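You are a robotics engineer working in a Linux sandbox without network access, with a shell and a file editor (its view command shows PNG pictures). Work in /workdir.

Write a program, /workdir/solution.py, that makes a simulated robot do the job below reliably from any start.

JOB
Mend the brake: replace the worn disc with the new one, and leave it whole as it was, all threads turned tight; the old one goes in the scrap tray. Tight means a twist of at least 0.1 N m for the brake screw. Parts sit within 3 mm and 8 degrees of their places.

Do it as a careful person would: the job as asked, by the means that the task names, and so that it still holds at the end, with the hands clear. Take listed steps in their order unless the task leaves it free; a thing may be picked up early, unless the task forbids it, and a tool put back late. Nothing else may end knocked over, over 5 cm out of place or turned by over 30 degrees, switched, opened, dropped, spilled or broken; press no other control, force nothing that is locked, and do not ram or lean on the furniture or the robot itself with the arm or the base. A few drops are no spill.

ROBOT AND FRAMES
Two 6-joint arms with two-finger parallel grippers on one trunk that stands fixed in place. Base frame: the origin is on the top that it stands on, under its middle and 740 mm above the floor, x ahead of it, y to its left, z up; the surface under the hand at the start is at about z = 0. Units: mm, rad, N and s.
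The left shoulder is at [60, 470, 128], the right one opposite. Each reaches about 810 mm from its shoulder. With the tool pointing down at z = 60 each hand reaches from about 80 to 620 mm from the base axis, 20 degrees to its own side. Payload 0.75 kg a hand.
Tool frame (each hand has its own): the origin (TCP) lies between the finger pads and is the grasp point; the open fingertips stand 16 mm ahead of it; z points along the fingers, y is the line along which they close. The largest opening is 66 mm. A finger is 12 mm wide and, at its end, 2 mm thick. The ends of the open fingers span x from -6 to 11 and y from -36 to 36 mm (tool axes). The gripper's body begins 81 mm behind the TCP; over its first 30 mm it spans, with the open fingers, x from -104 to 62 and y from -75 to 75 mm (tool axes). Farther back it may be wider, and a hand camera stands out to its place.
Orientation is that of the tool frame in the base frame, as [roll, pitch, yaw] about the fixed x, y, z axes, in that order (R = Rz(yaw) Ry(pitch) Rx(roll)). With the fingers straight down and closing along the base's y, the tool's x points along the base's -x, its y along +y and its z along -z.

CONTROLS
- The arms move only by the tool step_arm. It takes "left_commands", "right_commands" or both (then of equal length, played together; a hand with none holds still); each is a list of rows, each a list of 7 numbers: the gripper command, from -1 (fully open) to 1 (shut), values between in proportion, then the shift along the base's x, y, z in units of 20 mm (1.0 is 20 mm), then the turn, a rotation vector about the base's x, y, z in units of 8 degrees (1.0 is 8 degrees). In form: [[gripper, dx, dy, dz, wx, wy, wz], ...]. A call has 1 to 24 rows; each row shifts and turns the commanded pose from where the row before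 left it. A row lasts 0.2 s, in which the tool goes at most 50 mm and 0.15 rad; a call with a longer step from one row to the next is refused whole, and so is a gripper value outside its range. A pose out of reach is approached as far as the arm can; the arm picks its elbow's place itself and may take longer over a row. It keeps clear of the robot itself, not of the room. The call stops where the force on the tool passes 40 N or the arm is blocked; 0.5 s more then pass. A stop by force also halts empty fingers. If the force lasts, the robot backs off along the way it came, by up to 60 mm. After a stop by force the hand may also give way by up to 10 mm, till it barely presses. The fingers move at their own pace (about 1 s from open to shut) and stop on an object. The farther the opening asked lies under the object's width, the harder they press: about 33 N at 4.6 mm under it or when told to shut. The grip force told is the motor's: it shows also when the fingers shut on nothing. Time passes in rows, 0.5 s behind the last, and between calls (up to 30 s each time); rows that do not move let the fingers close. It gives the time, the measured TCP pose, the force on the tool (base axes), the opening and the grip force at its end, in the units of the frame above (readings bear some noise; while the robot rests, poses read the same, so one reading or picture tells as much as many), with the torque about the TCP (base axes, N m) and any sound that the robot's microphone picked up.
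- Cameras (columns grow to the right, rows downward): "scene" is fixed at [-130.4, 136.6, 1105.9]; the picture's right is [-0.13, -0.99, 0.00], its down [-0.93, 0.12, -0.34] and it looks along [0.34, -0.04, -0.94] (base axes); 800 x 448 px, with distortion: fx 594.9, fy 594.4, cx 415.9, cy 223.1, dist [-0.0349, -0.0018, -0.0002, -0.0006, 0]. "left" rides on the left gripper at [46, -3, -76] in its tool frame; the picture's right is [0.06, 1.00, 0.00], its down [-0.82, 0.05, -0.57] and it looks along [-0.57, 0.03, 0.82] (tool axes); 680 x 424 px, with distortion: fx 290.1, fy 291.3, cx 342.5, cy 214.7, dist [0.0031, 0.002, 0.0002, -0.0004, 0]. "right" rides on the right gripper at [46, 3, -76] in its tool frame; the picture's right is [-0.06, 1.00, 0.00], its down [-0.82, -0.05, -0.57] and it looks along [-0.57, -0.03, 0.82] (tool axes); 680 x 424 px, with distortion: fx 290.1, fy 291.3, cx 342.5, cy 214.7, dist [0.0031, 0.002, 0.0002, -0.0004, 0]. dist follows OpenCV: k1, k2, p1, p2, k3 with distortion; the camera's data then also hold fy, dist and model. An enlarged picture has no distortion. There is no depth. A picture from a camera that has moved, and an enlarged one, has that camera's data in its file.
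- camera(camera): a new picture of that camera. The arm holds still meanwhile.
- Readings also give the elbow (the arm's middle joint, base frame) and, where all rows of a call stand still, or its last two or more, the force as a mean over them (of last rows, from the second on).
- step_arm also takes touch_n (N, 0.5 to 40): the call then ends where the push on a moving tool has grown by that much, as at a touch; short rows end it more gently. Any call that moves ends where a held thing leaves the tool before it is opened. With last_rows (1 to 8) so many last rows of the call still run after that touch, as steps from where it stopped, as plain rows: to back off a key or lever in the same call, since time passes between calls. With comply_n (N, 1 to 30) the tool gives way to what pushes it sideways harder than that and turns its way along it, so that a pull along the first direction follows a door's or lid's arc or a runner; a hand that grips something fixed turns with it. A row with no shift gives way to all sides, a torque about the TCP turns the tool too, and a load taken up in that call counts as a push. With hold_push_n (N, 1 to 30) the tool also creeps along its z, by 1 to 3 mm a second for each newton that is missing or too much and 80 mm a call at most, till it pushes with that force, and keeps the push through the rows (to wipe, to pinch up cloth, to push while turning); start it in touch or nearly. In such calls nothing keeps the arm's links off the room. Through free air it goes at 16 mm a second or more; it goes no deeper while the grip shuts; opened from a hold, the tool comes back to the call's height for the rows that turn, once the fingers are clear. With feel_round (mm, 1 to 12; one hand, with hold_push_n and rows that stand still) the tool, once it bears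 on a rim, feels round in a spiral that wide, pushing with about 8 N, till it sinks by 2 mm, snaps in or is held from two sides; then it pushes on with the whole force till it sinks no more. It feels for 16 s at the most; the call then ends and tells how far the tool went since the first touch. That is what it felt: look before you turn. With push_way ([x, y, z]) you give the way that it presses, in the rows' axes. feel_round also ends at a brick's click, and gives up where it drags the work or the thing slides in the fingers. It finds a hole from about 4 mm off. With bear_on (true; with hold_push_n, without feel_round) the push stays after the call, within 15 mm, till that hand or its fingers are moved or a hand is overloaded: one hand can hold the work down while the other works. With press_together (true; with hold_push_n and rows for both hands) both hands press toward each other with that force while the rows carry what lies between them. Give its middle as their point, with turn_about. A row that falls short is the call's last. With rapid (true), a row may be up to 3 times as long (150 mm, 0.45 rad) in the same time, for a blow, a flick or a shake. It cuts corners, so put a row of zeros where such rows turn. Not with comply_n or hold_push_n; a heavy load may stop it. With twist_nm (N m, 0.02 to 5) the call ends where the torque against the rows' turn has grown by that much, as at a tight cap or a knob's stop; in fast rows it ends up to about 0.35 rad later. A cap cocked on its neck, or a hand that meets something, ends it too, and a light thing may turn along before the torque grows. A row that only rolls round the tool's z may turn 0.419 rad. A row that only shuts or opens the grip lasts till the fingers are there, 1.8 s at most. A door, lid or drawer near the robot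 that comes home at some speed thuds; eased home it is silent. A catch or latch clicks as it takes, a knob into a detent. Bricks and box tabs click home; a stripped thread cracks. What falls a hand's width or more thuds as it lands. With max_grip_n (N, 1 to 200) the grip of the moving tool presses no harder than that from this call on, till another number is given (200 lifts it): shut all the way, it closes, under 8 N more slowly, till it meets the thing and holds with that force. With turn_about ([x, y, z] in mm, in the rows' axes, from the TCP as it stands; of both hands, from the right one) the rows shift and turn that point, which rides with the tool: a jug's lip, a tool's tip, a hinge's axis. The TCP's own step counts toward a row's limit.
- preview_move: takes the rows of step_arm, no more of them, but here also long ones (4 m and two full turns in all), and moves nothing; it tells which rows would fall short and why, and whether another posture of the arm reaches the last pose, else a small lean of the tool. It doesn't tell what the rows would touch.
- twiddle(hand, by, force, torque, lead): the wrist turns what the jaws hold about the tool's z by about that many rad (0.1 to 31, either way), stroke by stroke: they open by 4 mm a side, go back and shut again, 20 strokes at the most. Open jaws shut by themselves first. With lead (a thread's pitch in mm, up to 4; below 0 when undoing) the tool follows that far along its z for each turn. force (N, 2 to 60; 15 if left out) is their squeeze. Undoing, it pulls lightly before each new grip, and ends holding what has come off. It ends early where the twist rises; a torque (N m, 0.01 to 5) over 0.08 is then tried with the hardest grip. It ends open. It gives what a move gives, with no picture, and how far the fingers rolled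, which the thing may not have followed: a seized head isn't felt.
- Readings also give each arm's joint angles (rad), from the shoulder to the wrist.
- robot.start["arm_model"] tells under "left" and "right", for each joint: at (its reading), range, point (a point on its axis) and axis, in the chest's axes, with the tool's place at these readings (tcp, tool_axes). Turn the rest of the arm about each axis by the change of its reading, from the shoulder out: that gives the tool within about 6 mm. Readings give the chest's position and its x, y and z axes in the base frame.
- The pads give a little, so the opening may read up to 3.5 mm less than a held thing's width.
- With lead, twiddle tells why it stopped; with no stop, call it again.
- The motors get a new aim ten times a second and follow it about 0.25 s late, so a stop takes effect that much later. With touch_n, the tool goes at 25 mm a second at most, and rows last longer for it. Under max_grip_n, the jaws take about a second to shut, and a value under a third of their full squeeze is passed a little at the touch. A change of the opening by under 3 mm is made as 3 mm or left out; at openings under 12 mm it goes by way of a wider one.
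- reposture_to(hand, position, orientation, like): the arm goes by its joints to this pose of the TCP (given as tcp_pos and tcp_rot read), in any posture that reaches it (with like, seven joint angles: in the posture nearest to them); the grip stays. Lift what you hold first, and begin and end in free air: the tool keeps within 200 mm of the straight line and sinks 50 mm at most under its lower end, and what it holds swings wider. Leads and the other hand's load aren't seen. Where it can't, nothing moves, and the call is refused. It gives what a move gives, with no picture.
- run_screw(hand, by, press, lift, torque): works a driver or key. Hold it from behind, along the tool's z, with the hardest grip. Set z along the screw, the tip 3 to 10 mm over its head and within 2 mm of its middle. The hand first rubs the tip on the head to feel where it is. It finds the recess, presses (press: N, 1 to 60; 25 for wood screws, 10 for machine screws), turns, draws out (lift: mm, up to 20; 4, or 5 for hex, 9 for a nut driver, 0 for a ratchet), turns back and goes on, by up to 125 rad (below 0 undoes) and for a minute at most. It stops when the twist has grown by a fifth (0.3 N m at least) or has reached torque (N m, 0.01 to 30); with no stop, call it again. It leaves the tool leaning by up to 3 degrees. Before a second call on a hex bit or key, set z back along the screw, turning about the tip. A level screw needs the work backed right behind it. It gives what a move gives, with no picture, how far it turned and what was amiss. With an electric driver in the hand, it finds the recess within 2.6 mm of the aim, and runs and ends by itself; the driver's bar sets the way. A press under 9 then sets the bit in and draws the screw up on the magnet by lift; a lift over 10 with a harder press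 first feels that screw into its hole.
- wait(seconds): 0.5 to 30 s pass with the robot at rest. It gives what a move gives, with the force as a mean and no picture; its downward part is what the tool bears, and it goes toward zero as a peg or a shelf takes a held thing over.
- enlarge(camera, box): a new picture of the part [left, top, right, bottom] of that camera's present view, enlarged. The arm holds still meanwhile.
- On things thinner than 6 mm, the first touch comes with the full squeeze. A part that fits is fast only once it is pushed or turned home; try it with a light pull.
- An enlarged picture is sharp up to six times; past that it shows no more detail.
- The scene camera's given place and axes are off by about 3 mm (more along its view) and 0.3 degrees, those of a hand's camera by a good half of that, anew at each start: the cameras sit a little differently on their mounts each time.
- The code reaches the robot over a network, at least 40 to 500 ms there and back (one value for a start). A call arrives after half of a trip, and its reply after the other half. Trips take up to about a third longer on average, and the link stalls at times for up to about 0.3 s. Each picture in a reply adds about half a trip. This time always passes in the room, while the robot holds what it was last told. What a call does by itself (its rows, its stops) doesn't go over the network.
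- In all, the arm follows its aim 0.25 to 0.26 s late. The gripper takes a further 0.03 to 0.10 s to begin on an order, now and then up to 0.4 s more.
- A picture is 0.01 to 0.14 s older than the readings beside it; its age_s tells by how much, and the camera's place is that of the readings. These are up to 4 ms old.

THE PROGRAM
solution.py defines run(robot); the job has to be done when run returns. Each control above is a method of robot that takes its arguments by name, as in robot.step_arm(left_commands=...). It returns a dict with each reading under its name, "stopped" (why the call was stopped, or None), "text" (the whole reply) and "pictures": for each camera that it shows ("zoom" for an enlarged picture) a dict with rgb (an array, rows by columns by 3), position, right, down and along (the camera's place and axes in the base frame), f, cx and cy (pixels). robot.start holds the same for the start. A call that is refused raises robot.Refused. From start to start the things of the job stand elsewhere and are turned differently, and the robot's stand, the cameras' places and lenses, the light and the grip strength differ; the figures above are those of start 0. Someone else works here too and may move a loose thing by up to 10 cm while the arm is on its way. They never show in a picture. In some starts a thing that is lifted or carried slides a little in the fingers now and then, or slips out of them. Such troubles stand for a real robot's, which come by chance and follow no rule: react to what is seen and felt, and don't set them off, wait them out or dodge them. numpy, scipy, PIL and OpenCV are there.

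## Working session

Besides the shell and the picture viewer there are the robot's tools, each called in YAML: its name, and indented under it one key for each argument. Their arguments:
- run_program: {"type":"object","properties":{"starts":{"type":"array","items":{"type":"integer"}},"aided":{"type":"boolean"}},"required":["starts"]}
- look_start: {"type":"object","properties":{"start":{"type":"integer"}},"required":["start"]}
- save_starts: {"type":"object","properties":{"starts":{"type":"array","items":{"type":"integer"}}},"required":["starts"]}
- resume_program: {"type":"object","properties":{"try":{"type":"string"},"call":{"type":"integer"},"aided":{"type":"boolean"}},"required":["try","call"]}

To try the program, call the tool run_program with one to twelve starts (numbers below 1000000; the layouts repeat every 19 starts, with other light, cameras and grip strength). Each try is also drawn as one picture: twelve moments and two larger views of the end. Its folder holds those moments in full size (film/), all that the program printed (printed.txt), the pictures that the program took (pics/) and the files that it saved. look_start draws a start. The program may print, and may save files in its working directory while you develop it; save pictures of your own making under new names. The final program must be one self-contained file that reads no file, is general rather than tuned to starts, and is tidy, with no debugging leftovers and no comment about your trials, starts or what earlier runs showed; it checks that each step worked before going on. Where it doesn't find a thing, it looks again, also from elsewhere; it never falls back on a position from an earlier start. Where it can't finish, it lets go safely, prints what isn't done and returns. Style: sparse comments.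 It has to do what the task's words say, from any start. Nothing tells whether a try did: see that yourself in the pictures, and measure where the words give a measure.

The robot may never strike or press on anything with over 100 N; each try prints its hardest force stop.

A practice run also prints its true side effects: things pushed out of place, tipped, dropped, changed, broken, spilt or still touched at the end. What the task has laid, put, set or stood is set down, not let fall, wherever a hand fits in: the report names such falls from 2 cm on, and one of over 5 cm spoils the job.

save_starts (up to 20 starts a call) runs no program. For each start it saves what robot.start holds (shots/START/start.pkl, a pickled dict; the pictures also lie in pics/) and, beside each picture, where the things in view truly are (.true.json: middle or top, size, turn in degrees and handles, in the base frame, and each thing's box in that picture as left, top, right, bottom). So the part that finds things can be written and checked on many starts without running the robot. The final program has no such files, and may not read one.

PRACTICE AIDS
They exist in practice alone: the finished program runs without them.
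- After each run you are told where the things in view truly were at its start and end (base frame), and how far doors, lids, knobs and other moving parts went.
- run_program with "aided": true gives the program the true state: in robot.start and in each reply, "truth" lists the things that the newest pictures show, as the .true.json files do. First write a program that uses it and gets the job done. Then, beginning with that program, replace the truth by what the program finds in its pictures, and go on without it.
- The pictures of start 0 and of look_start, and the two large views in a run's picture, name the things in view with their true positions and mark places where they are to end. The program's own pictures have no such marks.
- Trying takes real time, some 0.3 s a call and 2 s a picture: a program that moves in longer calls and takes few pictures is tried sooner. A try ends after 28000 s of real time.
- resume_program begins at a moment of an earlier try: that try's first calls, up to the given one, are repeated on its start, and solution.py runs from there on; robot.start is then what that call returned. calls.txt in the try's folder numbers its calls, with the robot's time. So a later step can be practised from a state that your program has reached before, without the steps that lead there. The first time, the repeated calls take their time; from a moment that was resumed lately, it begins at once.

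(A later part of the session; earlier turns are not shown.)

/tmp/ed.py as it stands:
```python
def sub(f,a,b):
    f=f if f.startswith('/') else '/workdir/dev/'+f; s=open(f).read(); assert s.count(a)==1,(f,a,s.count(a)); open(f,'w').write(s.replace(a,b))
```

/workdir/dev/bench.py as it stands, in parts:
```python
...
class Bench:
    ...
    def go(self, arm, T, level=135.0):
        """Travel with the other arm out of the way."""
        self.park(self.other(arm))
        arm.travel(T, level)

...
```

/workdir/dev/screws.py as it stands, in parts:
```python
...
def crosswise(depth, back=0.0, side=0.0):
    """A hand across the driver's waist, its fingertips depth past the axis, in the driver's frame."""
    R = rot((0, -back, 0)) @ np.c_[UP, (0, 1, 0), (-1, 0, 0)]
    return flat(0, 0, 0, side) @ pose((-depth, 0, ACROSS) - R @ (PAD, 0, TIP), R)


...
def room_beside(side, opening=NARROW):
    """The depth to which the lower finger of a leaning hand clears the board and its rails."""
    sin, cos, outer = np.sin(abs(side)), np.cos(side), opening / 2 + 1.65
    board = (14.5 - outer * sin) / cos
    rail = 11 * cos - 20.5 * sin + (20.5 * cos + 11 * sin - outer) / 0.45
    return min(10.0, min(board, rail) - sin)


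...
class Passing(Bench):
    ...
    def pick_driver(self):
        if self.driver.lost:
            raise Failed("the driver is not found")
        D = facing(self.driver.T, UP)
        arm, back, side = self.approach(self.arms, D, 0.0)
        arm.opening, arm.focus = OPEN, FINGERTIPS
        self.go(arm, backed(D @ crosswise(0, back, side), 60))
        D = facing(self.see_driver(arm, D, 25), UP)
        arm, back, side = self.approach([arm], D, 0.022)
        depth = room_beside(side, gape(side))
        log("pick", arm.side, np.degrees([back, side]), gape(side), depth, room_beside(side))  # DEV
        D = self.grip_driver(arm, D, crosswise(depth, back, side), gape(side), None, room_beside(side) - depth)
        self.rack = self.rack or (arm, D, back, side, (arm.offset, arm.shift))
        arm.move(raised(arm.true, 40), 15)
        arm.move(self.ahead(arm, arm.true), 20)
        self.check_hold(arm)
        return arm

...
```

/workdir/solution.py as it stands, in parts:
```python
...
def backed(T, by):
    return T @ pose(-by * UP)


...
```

View /workdir/runs/074_start99/film.png

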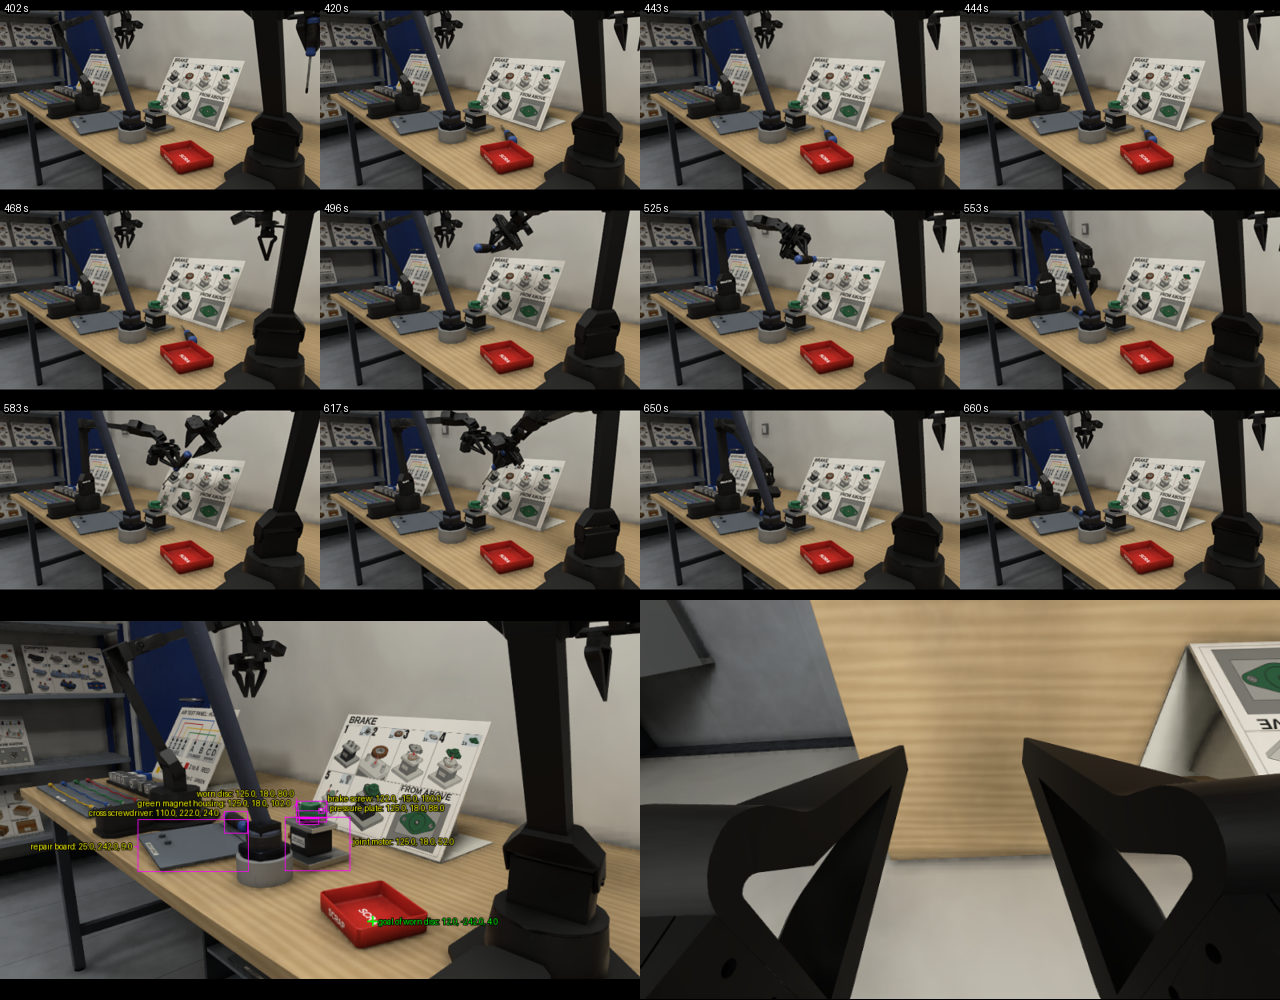

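```bash
cd /workdir && ./mk.sh "" bench.py screws.py parts.py job.py && (timeout 500 python dev/t40.py 0 3 80 2>&1 | tail -12 | cut -c1-160) & (cd /workdir; sleep 3; timeout 500 python dev/mock.py 0.004 1 3 4 10 12 14 15 18 21 25 2>&1 | grep -v saved | cut -c1-150 | grep "==\|Not done\|Error\|File\|mended"); wait
```

```text
0 ('motor', None) ('tray', array([ 110., -257.,   25.])) ('driver', array([192., 308.,  17.])) ('new disc', None)
3 ('motor', array([164., 101.,  90.])) ('tray', array([114., 284.,  25.])) ('driver', array([  10., -277.,   23.])) ('new disc', None) ('worn disc', False) ('pl
80 ('motor', None) ('tray', None) ('driver', array([118., 272.,  19.])) ('new disc', None)
Not done: putting the cover back; tightening the screws; putting the driver back
== layout 1 sim 1068 s, 620 calls, cpu 17 s {1: np.float64(4.0), -1: np.float64(4.0)} []
The brake is mended.
== layout 3 sim 970 s, 619 calls, cpu 8 s {1: np.float64(0.0), -1: np.float64(0.0)} []
Not done: putting the cover back; tightening the screws; putting the driver back
== layout 4 sim 732 s, 414 calls, cpu 9 s {1: np.float64(4.0), -1: np.float64(4.0)} []
Not done: undoing the screws; laying the driver down; taking the cover off; putting the worn disc in the scrap tray; fitting the new disc; putting the
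== layout 10 sim 343 s, 190 calls, cpu 5 s {1: np.float64(3.6752724388948965), -1: 0.0} []
Not done: putting the worn disc in the scrap tray; fitting the new disc; putting the cover back; tightening the screws; putting the driver back
== layout 12 sim 610 s, 340 calls, cpu 11 s {1: np.float64(4.0), -1: np.float64(4.0)} []
The brake is mended.
== layout 14 sim 1024 s, 651 calls, cpu 10 s {1: np.float64(0.0), -1: np.float64(0.0)} []
The brake is mended.
== layout 15 sim 1035 s, 657 calls, cpu 9 s {1: np.float64(0.0), -1: np.float64(0.0)} []
Not done: tightening the screws; putting the driver back
== layout 18 sim 1052 s, 623 calls, cpu 16 s {1: np.float64(1.7865189571045224), -1: np.float64(3.8069141186946966)} []
The brake is mended.
== layout 2 sim 994 s, 628 calls, cpu 7 s {1: np.float64(0.0), -1: np.float64(0.0)} []
Not done: putting the worn disc in the scrap tray; fitting the new disc; putting the cover back; tightening the screws; putting the driver back
== layout 6 sim 647 s, 361 calls, cpu 13 s {1: np.float64(4.0), -1: np.float64(4.0)} []
```

```bash
cd /workdir && (python dev/mock.py 0.004 1 4 10 2>&1 | grep -v saved | cut -c1-130 > /tmp/o1 &  python dev/mock.py 0.004 12 18 25 2>&1 | grep -v saved | cut -c1-130 >/tmp/o2; wait); cat /tmp/o1 /tmp/o2
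```

```text
undoing the screws: the driver slipped out of the hand
   !! 309.7 force []
undoing the screws: force
putting the cover back: the plate has slipped out
putting the cover back: the plate can't be put aside
putting the cover back: the plate can't be put aside
putting the cover back: the plate can't be put aside
putting the cover back: the plate can't be put aside
putting the cover back: the plate can't be put aside
putting the cover back: the plate can't be put aside
Not done: putting the cover back; tightening the screws; putting the driver back
== layout 1 sim 1068 s, 620 calls, cpu 15 s {1: np.float64(4.0), -1: np.float64(4.0)} []
   !! 477.0 force []
taking the cover off: force
putting the cover back: the cover can't be put aside
putting the cover back: the cover can't be put aside
putting the cover back: the cover can't be put aside
putting the cover back: the cover can't be put aside
putting the cover back: the cover can't be put aside
putting the cover back: the cover can't be put aside
putting the cover back: the cover can't be put aside
Not done: putting the cover back; tightening the screws; putting the driver back
== layout 4 sim 732 s, 414 calls, cpu 9 s {1: np.float64(4.0), -1: np.float64(4.0)} []
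undoing the screws: the driver slipped out of the hand
undoing the screws: the driver is out of reach
undoing the screws: the driver is out of reach
undoing the screws: the driver is out of reach
undoing the screws: the driver is out of reach
undoing the screws: the driver is out of reach
undoing the screws: the driver is out of reach
Not done: undoing the screws; laying the driver down; taking the cover off; putting the worn disc in the scrap tray; fitting the n
== layout 10 sim 343 s, 190 calls, cpu 5 s {1: np.float64(3.6752724388948965), -1: 0.0} []
taking the cover off: the plate has slipped out
putting the worn disc in the scrap tray: the worn disc is out of reach
putting the worn disc in the scrap tray: the worn disc can't be put aside
putting the worn disc in the scrap tray: the worn disc can't be put aside
putting the worn disc in the scrap tray: the worn disc can't be put aside
putting the worn disc in the scrap tray: the worn disc can't be put aside
putting the worn disc in the scrap tray: the worn disc can't be put aside
putting the worn disc in the scrap tray: the worn disc can't be put aside
Not done: putting the worn disc in the scrap tray; fitting the new disc; putting the cover back; tightening the screws; putting th
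== layout 12 sim 610 s, 340 calls, cpu 12 s {1: np.float64(4.0), -1: np.float64(4.0)} []
undoing the screws: the driver was missed
tightening the screws: the driver slipped out of the hand
tightening the screws: a place is out of reach
tightening the screws: a place is out of reach
tightening the screws: a place is out of reach
tightening the screws: a place is out of reach
tightening the screws: a place is out of reach
tightening the screws: a place is out of reach
Not done: tightening the screws; putting the driver back
== layout 18 sim 1052 s, 623 calls, cpu 17 s {1: np.float64(1.7865189571045224), -1: np.float64(3.8069141186946966)} []
laying the driver down: the driver was missed
taking the cover off: the cover is not where it was
putting the worn disc in the scrap tray: the worn disc is out of reach
putting the worn disc in the scrap tray: the worn disc can't be put aside
putting the worn disc in the scrap tray: the worn disc can't be put aside
putting the worn disc in the scrap tray: the worn disc can't be put aside
putting the worn disc in the scrap tray: the worn disc can't be put aside
putting the worn disc in the scrap tray: the worn disc can't be put aside
putting the worn disc in the scrap tray: the worn disc can't be put aside
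Not done: putting the worn disc in the scrap tray; fitting the new disc; putting the cover back; tightening the screws; putting th
== layout 6 sim 647 s, 361 calls, cpu 13 s {1: np.float64(4.0), -1: np.float64(4.0)} []
```

```bash
cd /workdir && (V=1 python dev/mock.py 0.004 4 2>&1 | grep -v "saved\|hover\|touch\|TURNED\|lower\|driver 0\|held\|fit motor" | cut -c1-170 | grep -A22 "TROUBLE taking" | head -40 > /tmp/o1 &  V=1 python dev/mock.py 0.004 18 2>&1 | grep -v "saved\|hover\|touch\|TURNED\|lower\|held\|fit motor" | cut -c1-170 | grep -A12 "TROUBLE tightening the screws the driver" >/tmp/o2; wait); cat /tmp/o1 /tmp/o2; grep -B14 -m1 "a place is out" /tmp/log.txt | grep File
```

```text
TROUBLE taking the cover off force 477.0
plan worn disc 1.31 right lean 32 cam [-0.49  0.69  0.53] [  12. -242.    8.]
take worn disc [0.22 0.35 0.4 ] [ 0.55 -0.38 -0.38] [0. 0. 0.] 519.5
   gripped 46 [0.22 0.35 0.4 ] [ 0.55 -0.38 -0.38] [0. 0. 0.]
   lifted [-0.23 -0.74 -9.17] [-1.02  0.34 -0.01] [0. 0. 0.]
  fit worn disc 0.90 100 [125.29  17.81 118.67] [0. 0. 0.] [0. 0. 0.]
  fit worn disc 0.30 100 [  12.89 -241.6   119.05] [0. 0. 0.] [0. 0. 0.]
  fit worn disc 0.90 100 [  12.89 -241.6   119.05] [0. 0. 0.] [0. 0. 0.]
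  fit tray 0.90 100 [  12. -242.   25.] [0. 0. 0.] [0. 0. 0.]
   down [-0.46 -0.25 -0.01] [ 0.    0.   12.61]
  fit worn disc 0.90 100 [  12.46 -241.78    8.01] [0. 0. 0.] [0. 0. 0.]
plan new disc 0.52 left lean 20 cam [ 0.12 -0.93  0.34] [125.  18.  80.]
plan new disc 0.52 left lean 20 cam [ 0.12 -0.93  0.34] [125.  18.  80.]
  fit new disc 0.90 100 [181.75 137.91   8.1 ] [0. 0. 0.] [0. 0. 0.]
  fit new disc 0.90 100 [181.75 137.91   8.1 ] [0. 0. 0.] [0. 0. 0.]
take new disc [-0.16  0.12  0.23] [-0.48 -0.05 -0.01] [0. 0. 0.] 568.0
   gripped 46 [-0.16  0.12  0.23] [-0.48 -0.05 -0.01] [0. 0. 0.]
   lifted [0. 0. 0.] [0. 0. 0.] [0. 0. 0.]
  fit new disc 0.90 100 [181.2  138.94  46.79] [0. 0. 0.] [0. 0. 0.]
  fit new disc 0.90 100 [141.59 -50.43 139.51] [0. 0. 0.] [0. 0. 0.]
  fit new disc 0.90 100 [124.95  17.97 121.99] [0. 0. 0.] [0. 0. 0.]
  fit new disc 0.90 100 [125.05  18.59 110.88] [0. 0. 0.] [0. 0. 0.]
  fit new disc 0.90 100 [124.61  18.25  98.67] [0. 0. 0.] [0. 0. 0.]
TROUBLE tightening the screws the driver slipped out of the hand 911.9
tightening the screws: a place is out of reach
TROUBLE tightening the screws a place is out of reach 940.1
tightening the screws: a place is out of reach
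TROUBLE tightening the screws a place is out of reach 957.4
tightening the screws: a place is out of reach
TROUBLE tightening the screws a place is out of reach 986.0
tightening the screws: a place is out of reach
TROUBLE tightening the screws a place is out of reach 1003.4
tightening the screws: a place is out of reach
TROUBLE tightening the screws a place is out of reach 1022.5
tightening the screws: a place is out of reach
TROUBLE tightening the screws a place is out of reach 1041.6
  File "/workdir/solution.py", line 1605, in set_on
  File "/workdir/solution.py", line 1533, in fetch_driver
  File "/workdir/solution.py", line 1459, in hold_driver
  File "/workdir/solution.py", line 1427, in pick_driver
  File "/workdir/solution.py", line 1206, in go
  File "/workdir/solution.py", line 763, in travel
```

```bash
cd /workdir && python - <<'E'
import sys; sys.path.insert(0,'/tmp')
from ed import sub
sub('screws.py','self.go(arm, backed(D @ crosswise(0, back, side), 60))','self.go(arm, backed(D @ crosswise(room_beside(side), back, side), 60))')
E
./mk.sh "" bench.py screws.py parts.py job.py && (python dev/mock.py 0 0 1 2 3 4 5 6 7 8 | grep "==\|Not\|Error" | cut -c1-60 & python dev/mock.py 0 9 10 11 12 13 14 15 16 17 18 | grep "==\|Not\|Error" | cut -c1-60; wait); cp solution.py /tmp/sol_075.py; rm -rf /tmp/dev_075; cp -r dev /tmp/dev_075
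```

```text
== layout 0 sim 1034 s, 655 calls, cpu 10 s {1: np.float64(0
== layout 1 sim 1045 s, 655 calls, cpu 9 s {1: np.float64(0.
== layout 2 sim 990 s, 641 calls, cpu 7 s {1: np.float64(0.0
== layout 3 sim 976 s, 625 calls, cpu 8 s {1: np.float64(0.0
== layout 4 sim 1024 s, 648 calls, cpu 12 s {1: np.float64(0
== layout 5 sim 1074 s, 657 calls, cpu 9 s {1: np.float64(0.
== layout 6 sim 1010 s, 637 calls, cpu 8 s {1: np.float64(0.
== layout 7 sim 1007 s, 635 calls, cpu 10 s {1: np.float64(0
== layout 8 sim 1092 s, 678 calls, cpu 10 s {1: np.float64(0
== layout 9 sim 970 s, 616 calls, cpu 8 s {1: np.float64(0.0
== layout 10 sim 986 s, 624 calls, cpu 10 s {1: np.float64(0
== layout 11 sim 963 s, 611 calls, cpu 9 s {1: np.float64(0.
== layout 12 sim 1015 s, 632 calls, cpu 8 s {1: np.float64(0
== layout 13 sim 970 s, 619 calls, cpu 9 s {1: np.float64(0.
== layout 14 sim 981 s, 613 calls, cpu 10 s {1: np.float64(0
== layout 15 sim 988 s, 621 calls, cpu 10 s {1: np.float64(0
== layout 16 sim 1030 s, 647 calls, cpu 9 s {1: np.float64(0
== layout 17 sim 1022 s, 643 calls, cpu 11 s {1: np.float64(
== layout 18 sim 1126 s, 727 calls, cpu 17 s {1: np.float64(
```

run_program:
  starts: [388,391,393,394,395,396,398,384,390,383,385,392]
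  aided: false

```text
start 388: the program ran to its end; ended at 1074 s after 752 calls; force stops 0; side effects: none; picture: runs/075_start388/film.png
truly, at the start (base frame, mm): joint motor middle [151.0, -54.0, 52.0], turned -131.0 degrees; new disc middle [25.0, 151.0, 13.0], turned 39.0 degrees; pressure plate middle [151.0, -54.0, 88.0], turned -131.0 degrees; green magnet housing middle [151.0, -54.0, 102.0], turned -131.0 degrees; brake screw middle [174.0, -28.0, 96.0], turned -131.0 degrees; brake screw middle [129.0, -80.0, 96.0], turned -131.0 degrees; scrap tray top [71.0, -281.0, 4.0], turned -80.0 degrees; cross screwdriver middle [203.0, 186.0, 24.0], turned -89.0 degrees; scrap tray middle [71.0, -281.0, 15.0], turned -80.0 degrees
truly, at the end (base frame, mm): joint motor middle [151.0, -54.0, 52.0], turned -131.0 degrees; pressure plate middle [151.0, -54.0, 88.0], turned -131.0 degrees; green magnet housing middle [151.0, -54.0, 102.0], turned -131.0 degrees; brake screw middle [174.0, -28.0, 96.0], turned -150.0 degrees; brake screw middle [129.0, -80.0, 96.0], turned -154.0 degrees; worn disc middle [69.0, -280.0, 8.0], turned -139.0 degrees; scrap tray top [71.0, -277.0, 4.0], turned -80.0 degrees; cross screwdriver middle [205.0, 182.0, 24.0], turned -89.0 degrees; scrap tray middle [71.0, -277.0, 15.0], turned -80.0 degrees; repair board middle [123.0, 184.0, 9.0], turned -89.0 degrees
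saved step1 at 20 t 29.5
saved step2 at 232 t 363.1
saved step3 at 303 t 482.6
saved step4 at 340 t 541.6
saved step5 at 377 t 593.4
saved step6 at 433 t 654.0
saved step7 at 497 t 729.8
saved step8 at 719 t 1015.2
saved step9 at 752 t 1073.6
The brake is mended.

start 391: the program ran to its end; ended at 1017 s after 673 calls; force stops 0; side effects: none; picture: runs/075_start391/film.png
truly, at the start (base frame, mm): joint motor middle [240.0, -24.0, 52.0], turned -45.0 degrees; new disc middle [97.0, 243.0, 13.0], turned 160.0 degrees; pressure plate middle [240.0, -24.0, 88.0], turned -45.0 degrees; green magnet housing middle [240.0, -24.0, 102.0], turned -45.0 degrees; brake screw middle [216.0, 0.0, 96.0], turned -45.0 degrees; brake screw middle [264.0, -48.0, 96.0], turned -45.0 degrees; worn disc middle [240.0, -24.0, 80.0], turned -45.0 degrees; scrap tray top [112.0, -242.0, 4.0], turned -67.0 degrees; brake leaflet middle [443.0, -17.0, 133.0], turned -87.0 degrees; scrap tray middle [112.0, -242.0, 15.0], turned -67.0 degrees; cross screwdriver middle [232.0, 262.0, 24.0], turned -81.0 degrees; repair board middle [153.0, 249.0, 9.0], turned -81.0 degrees
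truly, at the end (base frame, mm): joint motor middle [240.0, -23.0, 52.0], turned -45.0 degrees; new disc middle [240.0, -24.0, 80.0], turned -45.0 degrees; pressure plate middle [240.0, -24.0, 88.0], turned -45.0 degrees; green magnet housing middle [240.0, -24.0, 102.0], turned -45.0 degrees; brake screw middle [216.0, 0.0, 96.0], turned -39.0 degrees; brake screw middle [264.0, -47.0, 96.0], turned -69.0 degrees; worn disc middle [109.0, -247.0, 8.0], turned 92.0 degrees; scrap tray top [108.0, -245.0, 4.0], turned -67.0 degrees; cross screwdriver middle [232.0, 260.0, 24.0], turned -81.0 degrees; repair board middle [153.0, 249.0, 9.0], turned -81.0 degrees; scrap tray middle [108.0, -245.0, 15.0], turned -67.0 degrees
saved step1 at 24 t 45.0
saved step2 at 227 t 374.2
saved step3 at 257 t 427.3
saved step4 at 293 t 484.2
saved step5 at 330 t 543.0
saved step6 at 386 t 612.2
saved step7 at 441 t 680.5
saved step8 at 642 t 959.4
saved step9 at 673 t 1017.4
The brake is mended.

start 393: the program ran to its end; ended at 1224 s after 730 calls; force stops 0; side effects: none; picture: runs/075_start393/film.png
truly, at the start (base frame, mm): joint motor middle [144.0, -50.0, 52.0], turned -112.0 degrees; new disc middle [92.0, 244.0, 13.0], turned 177.0 degrees; green magnet housing middle [144.0, -50.0, 102.0], turned -112.0 degrees; scrap tray top [114.0, -243.0, 4.0], turned -78.0 degrees; cross screwdriver middle [217.0, 234.0, 24.0], turned -93.0 degrees; scrap tray middle [114.0, -243.0, 15.0], turned -78.0 degrees; repair board middle [137.0, 238.0, 9.0], turned -93.0 degrees; green hose plug middle [106.0, 692.0, 16.0], turned 0.0 degrees
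truly, at the end (base frame, mm): joint motor middle [144.0, -50.0, 52.0], turned -112.0 degrees; pressure plate middle [144.0, -50.0, 88.0], turned -112.0 degrees; green magnet housing middle [144.0, -50.0, 102.0], turned -112.0 degrees; brake screw middle [156.0, -18.0, 96.0], turned 33.0 degrees; brake screw middle [131.0, -82.0, 96.0], turned 31.0 degrees; worn disc middle [120.0, -245.0, 8.0], turned -139.0 degrees; scrap tray top [119.0, -242.0, 4.0], turned -78.0 degrees; cross screwdriver middle [219.0, 232.0, 24.0], turned -94.0 degrees; repair board middle [137.0, 238.0, 9.0], turned -93.0 degrees; scrap tray middle [119.0, -242.0, 15.0], turned -78.0 degrees; red hose plug middle [147.0, 692.0, 16.0], turned 0.0 degrees; green hose plug middle [106.0, 692.0, 16.0], turned 0.0 degrees
saved step1 at 20 t 33.1
saved step2 at 225 t 401.0
saved step3 at 258 t 463.9
saved step4 at 292 t 531.3
saved step5 at 325 t 584.7
saved step6 at 382 t 663.6
   !! 684.9 stopped in row 5 (left hand): the held thing left the tool; the commanded pose is now the measured one []
putting the cover back: the cover slipped out of the hand
saved step7 at 463 t 805.6
saved step8 at 695 t 1153.7
saved step9 at 730 t 1223.7
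The brake is mended.

start 394: the program ran to its end; ended at 1173 s after 739 calls; force stops 0; side effects: none; picture: runs/075_start394/film.png
truly, at the start (base frame, mm): joint motor middle [143.0, 27.0, 52.0], turned 100.0 degrees; new disc middle [267.0, -206.0, 4.0], turned 119.0 degrees; pressure plate middle [143.0, 27.0, 88.0], turned 100.0 degrees; green magnet housing middle [143.0, 27.0, 102.0], turned 100.0 degrees; brake screw middle [149.0, -7.0, 96.0], turned 100.0 degrees; scrap tray top [141.0, 290.0, 4.0], turned 113.0 degrees; yellow hose plug middle [226.0, -642.0, 16.0], turned 180.0 degrees; blue hose plug middle [185.0, -642.0, 16.0], turned 180.0 degrees; green hose plug middle [144.0, -642.0, 16.0], turned 180.0 degrees; scrap tray middle [141.0, 290.0, 15.0], turned 113.0 degrees; red hose plug middle [103.0, -642.0, 16.0], turned 180.0 degrees; repair board middle [85.0, -229.0, 9.0], turned 92.0 degrees
truly, at the end (base frame, mm): joint motor middle [143.0, 27.0, 52.0], turned 100.0 degrees; new disc middle [143.0, 27.0, 80.0], turned -81.0 degrees; pressure plate middle [143.0, 27.0, 88.0], turned 100.0 degrees; green magnet housing middle [143.0, 27.0, 102.0], turned 100.0 degrees; brake screw middle [149.0, -7.0, 96.0], turned 21.0 degrees; brake screw middle [137.0, 60.0, 96.0], turned -86.0 degrees; worn disc middle [135.0, 294.0, 8.0], turned -46.0 degrees; scrap tray top [136.0, 290.0, 4.0], turned 113.0 degrees; yellow hose plug middle [226.0, -642.0, 16.0], turned 180.0 degrees; blue hose plug middle [185.0, -642.0, 16.0], turned 180.0 degrees; green hose plug middle [144.0, -642.0, 16.0], turned 180.0 degrees; scrap tray middle [136.0, 290.0, 15.0], turned 113.0 degrees; red hose plug middle [103.0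, -642.0, 16.0], turned 180.0 degrees; repair board middle [85.0, -229.0, 9.0], turned 92.0 degrees
saved step1 at 32 t 68.2
saved step2 at 251 t 437.9
saved step3 at 286 t 504.4
saved step4 at 320 t 566.5
saved step5 at 352 t 620.2
saved step6 at 407 t 697.3
saved step7 at 455 t 760.2
saved step8 at 705 t 1113.0
saved step9 at 739 t 1172.9
The brake is mended.

start 395: the program ran to its end; ended at 1172 s after 807 calls; force stops 1, the hardest at 40 N; side effects: none; picture: runs/075_start395/film.png
truly, at the start (base frame, mm): joint motor middle [173.0, 19.0, 52.0], turned 127.0 degrees; new disc middle [290.0, -154.0, 4.0], turned -27.0 degrees; pressure plate middle [173.0, 19.0, 88.0], turned 127.0 degrees; green magnet housing middle [173.0, 19.0, 102.0], turned 127.0 degrees; brake screw middle [194.0, -8.0, 96.0], turned 127.0 degrees; brake screw middle [153.0, 46.0, 96.0], turned 127.0 degrees; worn disc middle [173.0, 19.0, 80.0], turned 127.0 degrees; scrap tray top [138.0, 289.0, 4.0], turned 91.0 degrees; scrap tray middle [138.0, 289.0, 15.0], turned 91.0 degrees; repair board middle [100.0, -246.0, 9.0], turned 85.0 degrees; cross screwdriver middle [20.0, -239.0, 24.0], turned 85.0 degrees
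truly, at the end (base frame, mm): joint motor middle [173.0, 19.0, 52.0], turned 127.0 degrees; new disc middle [173.0, 20.0, 80.0], turned 127.0 degrees; pressure plate middle [173.0, 20.0, 88.0], turned 127.0 degrees; green magnet housing middle [173.0, 20.0, 102.0], turned 127.0 degrees; brake screw middle [194.0, -8.0, 96.0], turned -167.0 degrees; brake screw middle [153.0, 46.0, 96.0], turned -100.0 degrees; worn disc middle [134.0, 284.0, 8.0], turned 91.0 degrees; scrap tray top [135.0, 285.0, 4.0], turned 91.0 degrees; yellow hose plug middle [226.0, -642.0, 16.0], turned 180.0 degrees; blue hose plug middle [185.0, -642.0, 16.0], turned 180.0 degrees; scrap tray middle [135.0, 285.0, 15.0], turned 91.0 degrees; repair board middle [100.0, -246.0, 9.0], turned 85.0 degrees; green hose plug middle [144.0, -642.0, 16.0], turned 180.0 degrees; red hose plug middle [103.0, -642.0, 16.0], turned 180.0 degrees; cross screwdriver middle [19.0, -237.0, 24.0], turned 85.0 degrees
saved step1 at 34 t 64.6
saved step2 at 271 t 420.5
saved step3 at 342 t 540.0
saved step4 at 379 t 604.6
saved step5 at 419 t 663.2
saved step6 at 484 t 734.5
saved step7 at 538 t 797.5
   !! 1007.0 stopped in row 1 (left hand): the force on the tool passed its limit at 40 N (the readings are from after the stop); the commanded pose is now the measured one []
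tightening the screws: stopped in row 1 (left hand): the force on the tool passed its limit at 40 N (the readings are from after the stop); the commanded pose is now the measured one
saved step8 at 772 t 1111.6
saved step9 at 807 t 1171.9
The brake is mended.

start 396: the program ran to its end; ended at 1137 s after 807 calls; force stops 0; side effects: none; picture: runs/075_start396/film.png
truly, at the start (base frame, mm): joint motor middle [153.0, -14.0, 52.0], turned -76.0 degrees; new disc middle [14.0, 98.0, 10.0], turned 151.0 degrees; pressure plate middle [153.0, -14.0, 88.0], turned -76.0 degrees; green magnet housing middle [153.0, -14.0, 102.0], turned -76.0 degrees; scrap tray top [120.0, -267.0, 4.0], turned -111.0 degrees; scrap tray middle [120.0, -267.0, 15.0], turned -111.0 degrees; cross screwdriver middle [217.0, 240.0, 24.0], turned -82.0 degrees; brake leaflet middle [466.0, 21.0, 133.0], turned -95.0 degrees
truly, at the end (base frame, mm): joint motor middle [153.0, -14.0, 52.0], turned -76.0 degrees; new disc middle [153.0, -14.0, 80.0], turned -75.0 degrees; pressure plate middle [153.0, -14.0, 88.0], turned -75.0 degrees; green magnet housing middle [153.0, -13.0, 102.0], turned -75.0 degrees; brake screw middle [145.0, 19.0, 96.0], turned -58.0 degrees; brake screw middle [161.0, -47.0, 96.0], turned 44.0 degrees; worn disc middle [118.0, -266.0, 8.0], turned -71.0 degrees; scrap tray top [123.0, -262.0, 4.0], turned -111.0 degrees; cross screwdriver middle [217.0, 241.0, 24.0], turned -82.0 degrees; scrap tray middle [123.0, -262.0, 15.0], turned -111.0 degrees; repair board middle [138.0, 228.0, 9.0], turned -82.0 degrees
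saved step1 at 20 t 29.9
undoing the screws: the driver is not where it should be
saved step2 at 264 t 418.6
laying the driver down: the new disc is not where it was
saved step3 at 349 t 557.6
saved step4 at 388 t 616.3
saved step5 at 425 t 662.6
saved step6 at 482 t 726.0
saved step7 at 538 t 791.3
saved step8 at 773 t 1084.0
saved step9 at 807 t 1136.9
The brake is mended.

start 398: the program ran to its end; ended at 1893 s after 1167 calls; force stops 0; side effects: none; picture: runs/075_start398/film.png
truly, at the start (base frame, mm): joint motor middle [112.0, 29.0, 52.0], turned -92.0 degrees; new disc middle [265.0, 15.0, 4.0], turned -145.0 degrees; pressure plate middle [112.0, 29.0, 88.0], turned -92.0 degrees; green magnet housing middle [112.0, 29.0, 102.0], turned -92.0 degrees; brake screw middle [113.0, 63.0, 96.0], turned -92.0 degrees; brake screw middle [111.0, -5.0, 96.0], turned -92.0 degrees; worn disc middle [112.0, 29.0, 80.0], turned -92.0 degrees; scrap tray top [120.0, -241.0, 4.0], turned -92.0 degrees; brake leaflet middle [450.0, -12.0, 133.0], turned -101.0 degrees; scrap tray middle [120.0, -241.0, 15.0], turned -92.0 degrees; cross screwdriver middle [213.0, 262.0, 24.0], turned -81.0 degrees; repair board middle [134.0, 250.0, 9.0], turned -81.0 degrees
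truly, at the end (base frame, mm): joint motor middle [109.0, 29.0, 52.0], turned -92.0 degrees; new disc middle [109.0, 30.0, 80.0], turned 178.0 degrees; pressure plate middle [109.0, 30.0, 88.0], turned -92.0 degrees; green magnet housing middle [109.0, 29.0, 102.0], turned -92.0 degrees; brake screw middle [110.0, 63.0, 96.0], turned -95.0 degrees; brake screw middle [108.0, -5.0, 96.0], turned -162.0 degrees; worn disc middle [118.0, -236.0, 8.0], turned -31.0 degrees; scrap tray top [118.0, -235.0, 4.0], turned -92.0 degrees; cross screwdriver middle [210.0, 259.0, 24.0], turned -82.0 degrees; repair board middle [134.0, 250.0, 9.0], turned -81.0 degrees; scrap tray middle [118.0, -235.0, 15.0], turned -92.0 degrees
saved step1 at 25 t 48.3
   !! 179.5 stopped in row 20 (right hand): the torque grew by the amount asked; the commanded pose is now the measured one []
   !! 216.1 stopped in row 20 (right hand): the torque grew by the amount asked; the commanded pose is now the measured one []
   !! 249.6 stopped in row 20 (right hand): the torque grew by the amount asked; the commanded pose is now the measured one []
   !! 367.6 stopped in row 11 (right hand): the torque grew by the amount asked; the commanded pose is now the measured one []
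   !! 385.5 stopped in row 11 (right hand): the torque grew by the amount asked; the commanded pose is now the measured one []
   !! 404.6 stopped in row 11 (right hand): the torque grew by the amount asked; the commanded pose is now the measured one []
   !! 492.7 stopped in row 10 (right hand): the torque grew by the amount asked; the commanded pose is now the measured one []
   !! 546.2 stopped in row 11 (right hand): the torque grew by the amount asked; the commanded pose is now the measured one []
saved step2 at 446 t 754.4
saved step3 at 515 t 894.8
saved step4 at 548 t 955.1
saved step5 at 586 t 1017.2
saved step6 at 642 t 1091.6
saved step7 at 698 t 1167.5
   !! 1567.8 stopped in row 20 (right hand): the torque grew by the amount asked; the commanded pose is now the measured one []
   !! 1630.0 stopped in row 20 (right hand): the torque grew by the amount asked; the commanded pose is now the measured one []
   !! 1659.9 stopped in row 20 (right hand): the torque grew by the amount asked; the commanded pose is now the measured one []
saved step8 at 1132 t 1831.2
saved step9 at 1167 t 1893.0
The brake is mended.

start 384: the program ran to its end; ended at 1674 s after 972 calls; force stops 0; side effects: none; picture: runs/075_start384/film.png
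truly, at the start (base frame, mm): joint motor middle [125.0, 18.0, 52.0], turned -95.0 degrees; new disc middle [-32.0, 234.0, 13.0], turned 162.0 degrees; pressure plate middle [125.0, 18.0, 88.0], turned -95.0 degrees; green magnet housing middle [125.0, 18.0, 102.0], turned -95.0 degrees; brake screw middle [128.0, 52.0, 96.0], turned -95.0 degrees; brake screw middle [122.0, -16.0, 96.0], turned -95.0 degrees; scrap tray top [12.0, -242.0, 4.0], turned -110.0 degrees; brake leaflet middle [379.0, 23.0, 133.0], turned -94.0 degrees; cross screwdriver middle [103.0, 225.0, 24.0], turned -102.0 degrees; scrap tray middle [12.0, -242.0, 15.0], turned -110.0 degrees; repair board middle [25.0, 242.0, 9.0], turned -102.0 degrees
truly, at the end (base frame, mm): joint motor middle [125.0, 18.0, 52.0], turned -95.0 degrees; pressure plate middle [125.0, 18.0, 88.0], turned -95.0 degrees; green magnet housing middle [125.0, 18.0, 102.0], turned -94.0 degrees; brake screw middle [128.0, 52.0, 96.0], turned 100.0 degrees; brake screw middle [122.0, -16.0, 96.0], turned -54.0 degrees; worn disc middle [7.0, -247.0, 8.0], turned -49.0 degrees; scrap tray top [9.0, -248.0, 4.0], turned -110.0 degrees; cross screwdriver middle [105.0, 221.0, 24.0], turned -102.0 degrees
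saved step1 at 20 t 35.7
saved step2 at 243 t 461.8
saved step3 at 310 t 600.1
saved step4 at 347 t 674.3
saved step5 at 381 t 732.3
saved step6 at 437 t 811.9
putting the cover back: the plate has slipped out
putting the cover back: the plate can't be put aside
saved step7 at 707 t 1238.8
saved step8 at 933 t 1597.5
saved step9 at 972 t 1673.8
The brake is mended.

start 390: the program ran to its end; ended at 1015 s after 677 calls; force stops 0; side effects: none; picture: runs/075_start390/film.png
truly, at the start (base frame, mm): joint motor middle [130.0, 51.0, 52.0], turned 68.0 degrees; new disc middle [60.0, -206.0, 13.0], turned 176.0 degrees; pressure plate middle [130.0, 51.0, 88.0], turned 68.0 degrees; green magnet housing middle [130.0, 51.0, 102.0], turned 68.0 degrees; brake screw middle [117.0, 19.0, 96.0], turned 68.0 degrees; brake screw middle [143.0, 82.0, 96.0], turned 68.0 degrees; scrap tray top [88.0, 235.0, 4.0], turned 85.0 degrees; scrap tray middle [88.0, 235.0, 15.0], turned 85.0 degrees
truly, at the end (base frame, mm): joint motor middle [130.0, 51.0, 52.0], turned 68.0 degrees; new disc middle [130.0, 51.0, 80.0], turned 156.0 degrees; pressure plate middle [130.0, 50.0, 88.0], turned 68.0 degrees; green magnet housing middle [130.0, 51.0, 102.0], turned 68.0 degrees; brake screw middle [117.0, 19.0, 96.0], turned 121.0 degrees; brake screw middle [143.0, 82.0, 96.0], turned 21.0 degrees; worn disc middle [84.0, 231.0, 8.0], turned 24.0 degrees; scrap tray top [85.0, 230.0, 4.0], turned 85.0 degrees; yellow hose plug middle [176.0, -692.0, 16.0], turned 180.0 degrees; blue hose plug middle [135.0, -692.0, 16.0], turned 180.0 degrees; green hose plug middle [94.0, -692.0, 16.0], turned 180.0 degrees; scrap tray middle [85.0, 230.0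, 15.0], turned 85.0 degrees
saved step1 at 20 t 30.1
saved step2 at 245 t 385.9
saved step3 at 278 t 447.2
saved step4 at 313 t 505.2
saved step5 at 341 t 543.5
saved step6 at 397 t 606.5
saved step7 at 446 t 672.0
saved step8 at 643 t 954.5
saved step9 at 677 t 1015.2
The brake is mended.

start 383: the program ran to its end; ended at 1053 s after 678 calls; force stops 0; side effects: none; picture: runs/075_start383/film.png
truly, at the start (base frame, mm): joint motor middle [163.0, 96.0, 52.0], turned 98.0 degrees; new disc middle [177.0, -72.0, 12.0], turned -47.0 degrees; pressure plate middle [163.0, 96.0, 88.0], turned 98.0 degrees; green magnet housing middle [163.0, 96.0, 102.0], turned 98.0 degrees; brake screw middle [158.0, 130.0, 96.0], turned 98.0 degrees; worn disc middle [163.0, 96.0, 80.0], turned 98.0 degrees; scrap tray top [113.0, 279.0, 4.0], turned 111.0 degrees; yellow hose plug middle [226.0, -642.0, 16.0], turned 180.0 degrees; blue hose plug middle [185.0, -642.0, 16.0], turned 180.0 degrees; green hose plug middle [144.0, -642.0, 16.0], turned 180.0 degrees; scrap tray middle [113.0, 279.0, 15.0], turned 111.0 degrees; red hose plug middle [103.0, -642.0, 16.0], turned 180.0 degrees
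truly, at the end (base frame, mm): joint motor middle [163.0, 96.0, 52.0], turned 98.0 degrees; new disc middle [163.0, 96.0, 80.0], turned -82.0 degrees; pressure plate middle [163.0, 96.0, 88.0], turned 98.0 degrees; green magnet housing middle [163.0, 96.0, 102.0], turned 98.0 degrees; brake screw middle [168.0, 63.0, 96.0], turned 36.0 degrees; brake screw middle [158.0, 130.0, 96.0], turned -150.0 degrees; worn disc middle [111.0, 278.0, 8.0], turned 9.0 degrees; scrap tray top [111.0, 273.0, 4.0], turned 111.0 degrees; yellow hose plug middle [226.0, -642.0, 16.0], turned 180.0 degrees; blue hose plug middle [185.0, -642.0, 16.0], turned 180.0 degrees; green hose plug middle [144.0, -642.0, 16.0], turned 180.0 degrees; red hose plug middle [103.0, -642.0, 16.0], turned 180.0 degrees; scrap tray middle [111.0, 273.0, 15.0], turned 111.0 degrees; repair board middle [75.0, -214.0, 9.0], turned 105.0 degrees
saved step1 at 25 t 44.5
saved step2 at 227 t 377.6
saved step3 at 260 t 441.1
saved step4 at 296 t 507.4
saved step5 at 327 t 551.8
saved step6 at 383 t 615.2
saved step7 at 438 t 688.8
saved step8 at 646 t 991.1
saved step9 at 678 t 1052.5
The brake is mended.

start 385: the program ran to its end; ended at 1155 s after 742 calls; force stops 0; side effects: none; picture: runs/075_start385/film.png
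truly, at the start (base frame, mm): joint motor middle [165.0, -39.0, 52.0], turned -108.0 degrees; new disc middle [17.0, 151.0, 13.0], turned -48.0 degrees; pressure plate middle [165.0, -39.0, 88.0], turned -108.0 degrees; green magnet housing middle [165.0, -39.0, 102.0], turned -108.0 degrees; brake screw middle [175.0, -6.0, 96.0], turned -108.0 degrees; brake screw middle [154.0, -71.0, 96.0], turned -108.0 degrees; worn disc middle [165.0, -39.0, 80.0], turned -108.0 degrees; brake leaflet middle [383.0, -84.0, 133.0], turned -83.0 degrees; cross screwdriver middle [152.0, 212.0, 24.0], turned -82.0 degrees; repair board middle [73.0, 201.0, 9.0], turned -82.0 degrees; scrap tray middle [48.0, -288.0, 15.0], turned -90.0 degrees
truly, at the end (base frame, mm): joint motor middle [165.0, -39.0, 52.0], turned -108.0 degrees; new disc middle [165.0, -39.0, 80.0], turned -18.0 degrees; pressure plate middle [165.0, -38.0, 88.0], turned -108.0 degrees; green magnet housing middle [165.0, -38.0, 102.0], turned -108.0 degrees; brake screw middle [175.0, -6.0, 96.0], turned -56.0 degrees; brake screw middle [154.0, -71.0, 96.0], turned -4.0 degrees; worn disc middle [46.0, -283.0, 8.0], turned -11.0 degrees; cross screwdriver middle [154.0, 209.0, 24.0], turned -83.0 degrees; scrap tray middle [47.0, -283.0, 15.0], turned -90.0 degrees; brake leaflet middle [383.0, -84.0, 133.0], turned -83.0 degrees
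saved step1 at 20 t 32.0
saved step2 at 256 t 417.7
saved step3 at 321 t 539.9
saved step4 at 358 t 596.6
saved step5 at 391 t 645.4
saved step6 at 444 t 707.6
saved step7 at 527 t 819.5
saved step8 at 709 t 1092.6
saved step9 at 742 t 1154.5
The brake is mended.

start 392: the program ran to its end; ended at 1227 s after 834 calls; force stops 0; side effects: none; picture: runs/075_start392/film.png
truly, at the start (base frame, mm): joint motor middle [189.0, 84.0, 52.0], turned 120.0 degrees; new disc middle [290.0, -132.0, 13.0], turned -2.0 degrees; pressure plate middle [189.0, 84.0, 88.0], turned 120.0 degrees; green magnet housing middle [189.0, 84.0, 102.0], turned 120.0 degrees; brake screw middle [206.0, 55.0, 96.0], turned 120.0 degrees; brake screw middle [172.0, 113.0, 96.0], turned 120.0 degrees; worn disc middle [189.0, 84.0, 80.0], turned 120.0 degrees; scrap tray top [178.0, 250.0, 4.0], turned 93.0 degrees; yellow hose plug middle [276.0, -692.0, 16.0], turned 180.0 degrees; blue hose plug middle [235.0, -692.0, 16.0], turned 180.0 degrees; scrap tray middle [178.0, 250.0, 15.0], turned 93.0 degrees; green hose plug middle [194.0, -692.0, 16.0], turned 180.0 degrees; red hose plug middle [153.0, -692.0, 16.0], turned 180.0 degrees; repair board middle [170.0, -233.0, 9.0], turned 93.0 degrees; cross screwdriver middle [90.0, -238.0, 24.0], turned 93.0 degrees
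truly, at the end (base frame, mm): joint motor middle [189.0, 84.0, 52.0], turned 120.0 degrees; new disc middle [189.0, 84.0, 80.0], turned 120.0 degrees; pressure plate middle [189.0, 84.0, 88.0], turned 120.0 degrees; green magnet housing middle [189.0, 84.0, 102.0], turned 120.0 degrees; brake screw middle [206.0, 55.0, 96.0], turned 156.0 degrees; brake screw middle [172.0, 113.0, 96.0], turned 154.0 degrees; worn disc middle [183.0, 241.0, 8.0], turned 93.0 degrees; scrap tray top [183.0, 251.0, 4.0], turned 93.0 degrees; scrap tray middle [183.0, 251.0, 15.0], turned 93.0 degrees; yellow hose plug middle [276.0, -692.0, 16.0], turned 180.0 degrees; blue hose plug middle [235.0, -692.0, 16.0], turned 180.0 degrees; repair board middle [170.0, -233.0, 9.0], turned 93.0 degrees; green hose plug middle [194.0, -692.0, 16.0], turned 180.0 degrees; cross screwdriver middle [93.0, -233.0, 24.0], turned 91.0 degrees; red hose plug middle [153.0, -692.0, 16.0], turned 180.0 degrees
017 rad)"]
   !! 712.6 None ["left hand out of reach, approached as far as the arm can: row 1 (row 1: the arm would meet the robot's body; short by 14.0 mm and 0.0 rad)"]
   !! 714.2 None ["left hand out of reach, approached as far as the arm can: row 1 (row 1: the arm would meet the robot's body; short by 13.0 mm and 0.0 rad)"]
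   !! 715.8 None ["left hand out of reach, approached as far as the arm can: row 1 (row 1: the arm would meet the robot's body; short by 21.0 mm and 0.0 rad)"]
   !! 718.0 None ["left hand out of reach, approached as far as the arm can: row 4 (row 4: the arm would meet the robot's body; short by 3.0 mm and 0.017 rad)"]
putting the cover back: the cover was missed
   !! 751.6 None ["left hand out of reach, approached as far as the arm can: row 2 (row 2: the arm would meet the robot's body; short by 19.0 mm and 0.0 rad)"]
   !! 753.5 None ["left hand out of reach, approached as far as the arm can: row 1 (row 1: the arm would meet the robot's body; short by 15.0 mm and 0.017 rad)"]
   !! 755.1 None ["left hand out of reach, approached as far as the arm can: row 1 (row 1: the arm would meet the robot's body; short by 17.0 mm and 0.017 rad)"]
   !! 756.7 None ["left hand out of reach, approached as far as the arm can: row 1 (row 1: the arm would meet the robot's body; short by 24.0 mm and 0.0 rad)"]
   !! 759.1 None ["left hand out of reach, approached as far as the arm can: row 5 (row 5: the arm would meet the robot's body; short by 3.0 mm and 0.017 rad)"]
putting the cover back: the cover was missed
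   !! 794.3 None ["left hand out of reach, approached as far as the arm can: row 2 (row 2: the arm would meet the robot's body; short by 6.0 mm and 0.0 rad)"]
   !! 796.2 None ["left hand out of reach, approached as far as the arm can: row 1 (row 1: the arm would meet the robot's body; short by 18.0 mm and 0.017 rad)"]
   !! 797.8 None ["left hand out of reach, approached as far as the arm can: row 1 (row 1: the arm would meet the robot's body; short by 16.0 mm and 0.017 rad)"]
   !! 799.4 None ["left hand out of reach, approached as far as the arm can: row 1 (row 1: the arm would meet the robot's body; short by 21.0 mm and 0.0 rad)"]
   !! 801.8 None ["left hand out of reach, approached as far as the arm can: row 5 (row 5: the arm would meet the robot's body; short by 3.0 mm and 0.017 rad)"]
putting the cover back: the cover was missed
saved step7 at 580 t 883.3
saved step8 at 798 t 1166.2
saved step9 at 834 t 1227.0
The brake is mended.
```

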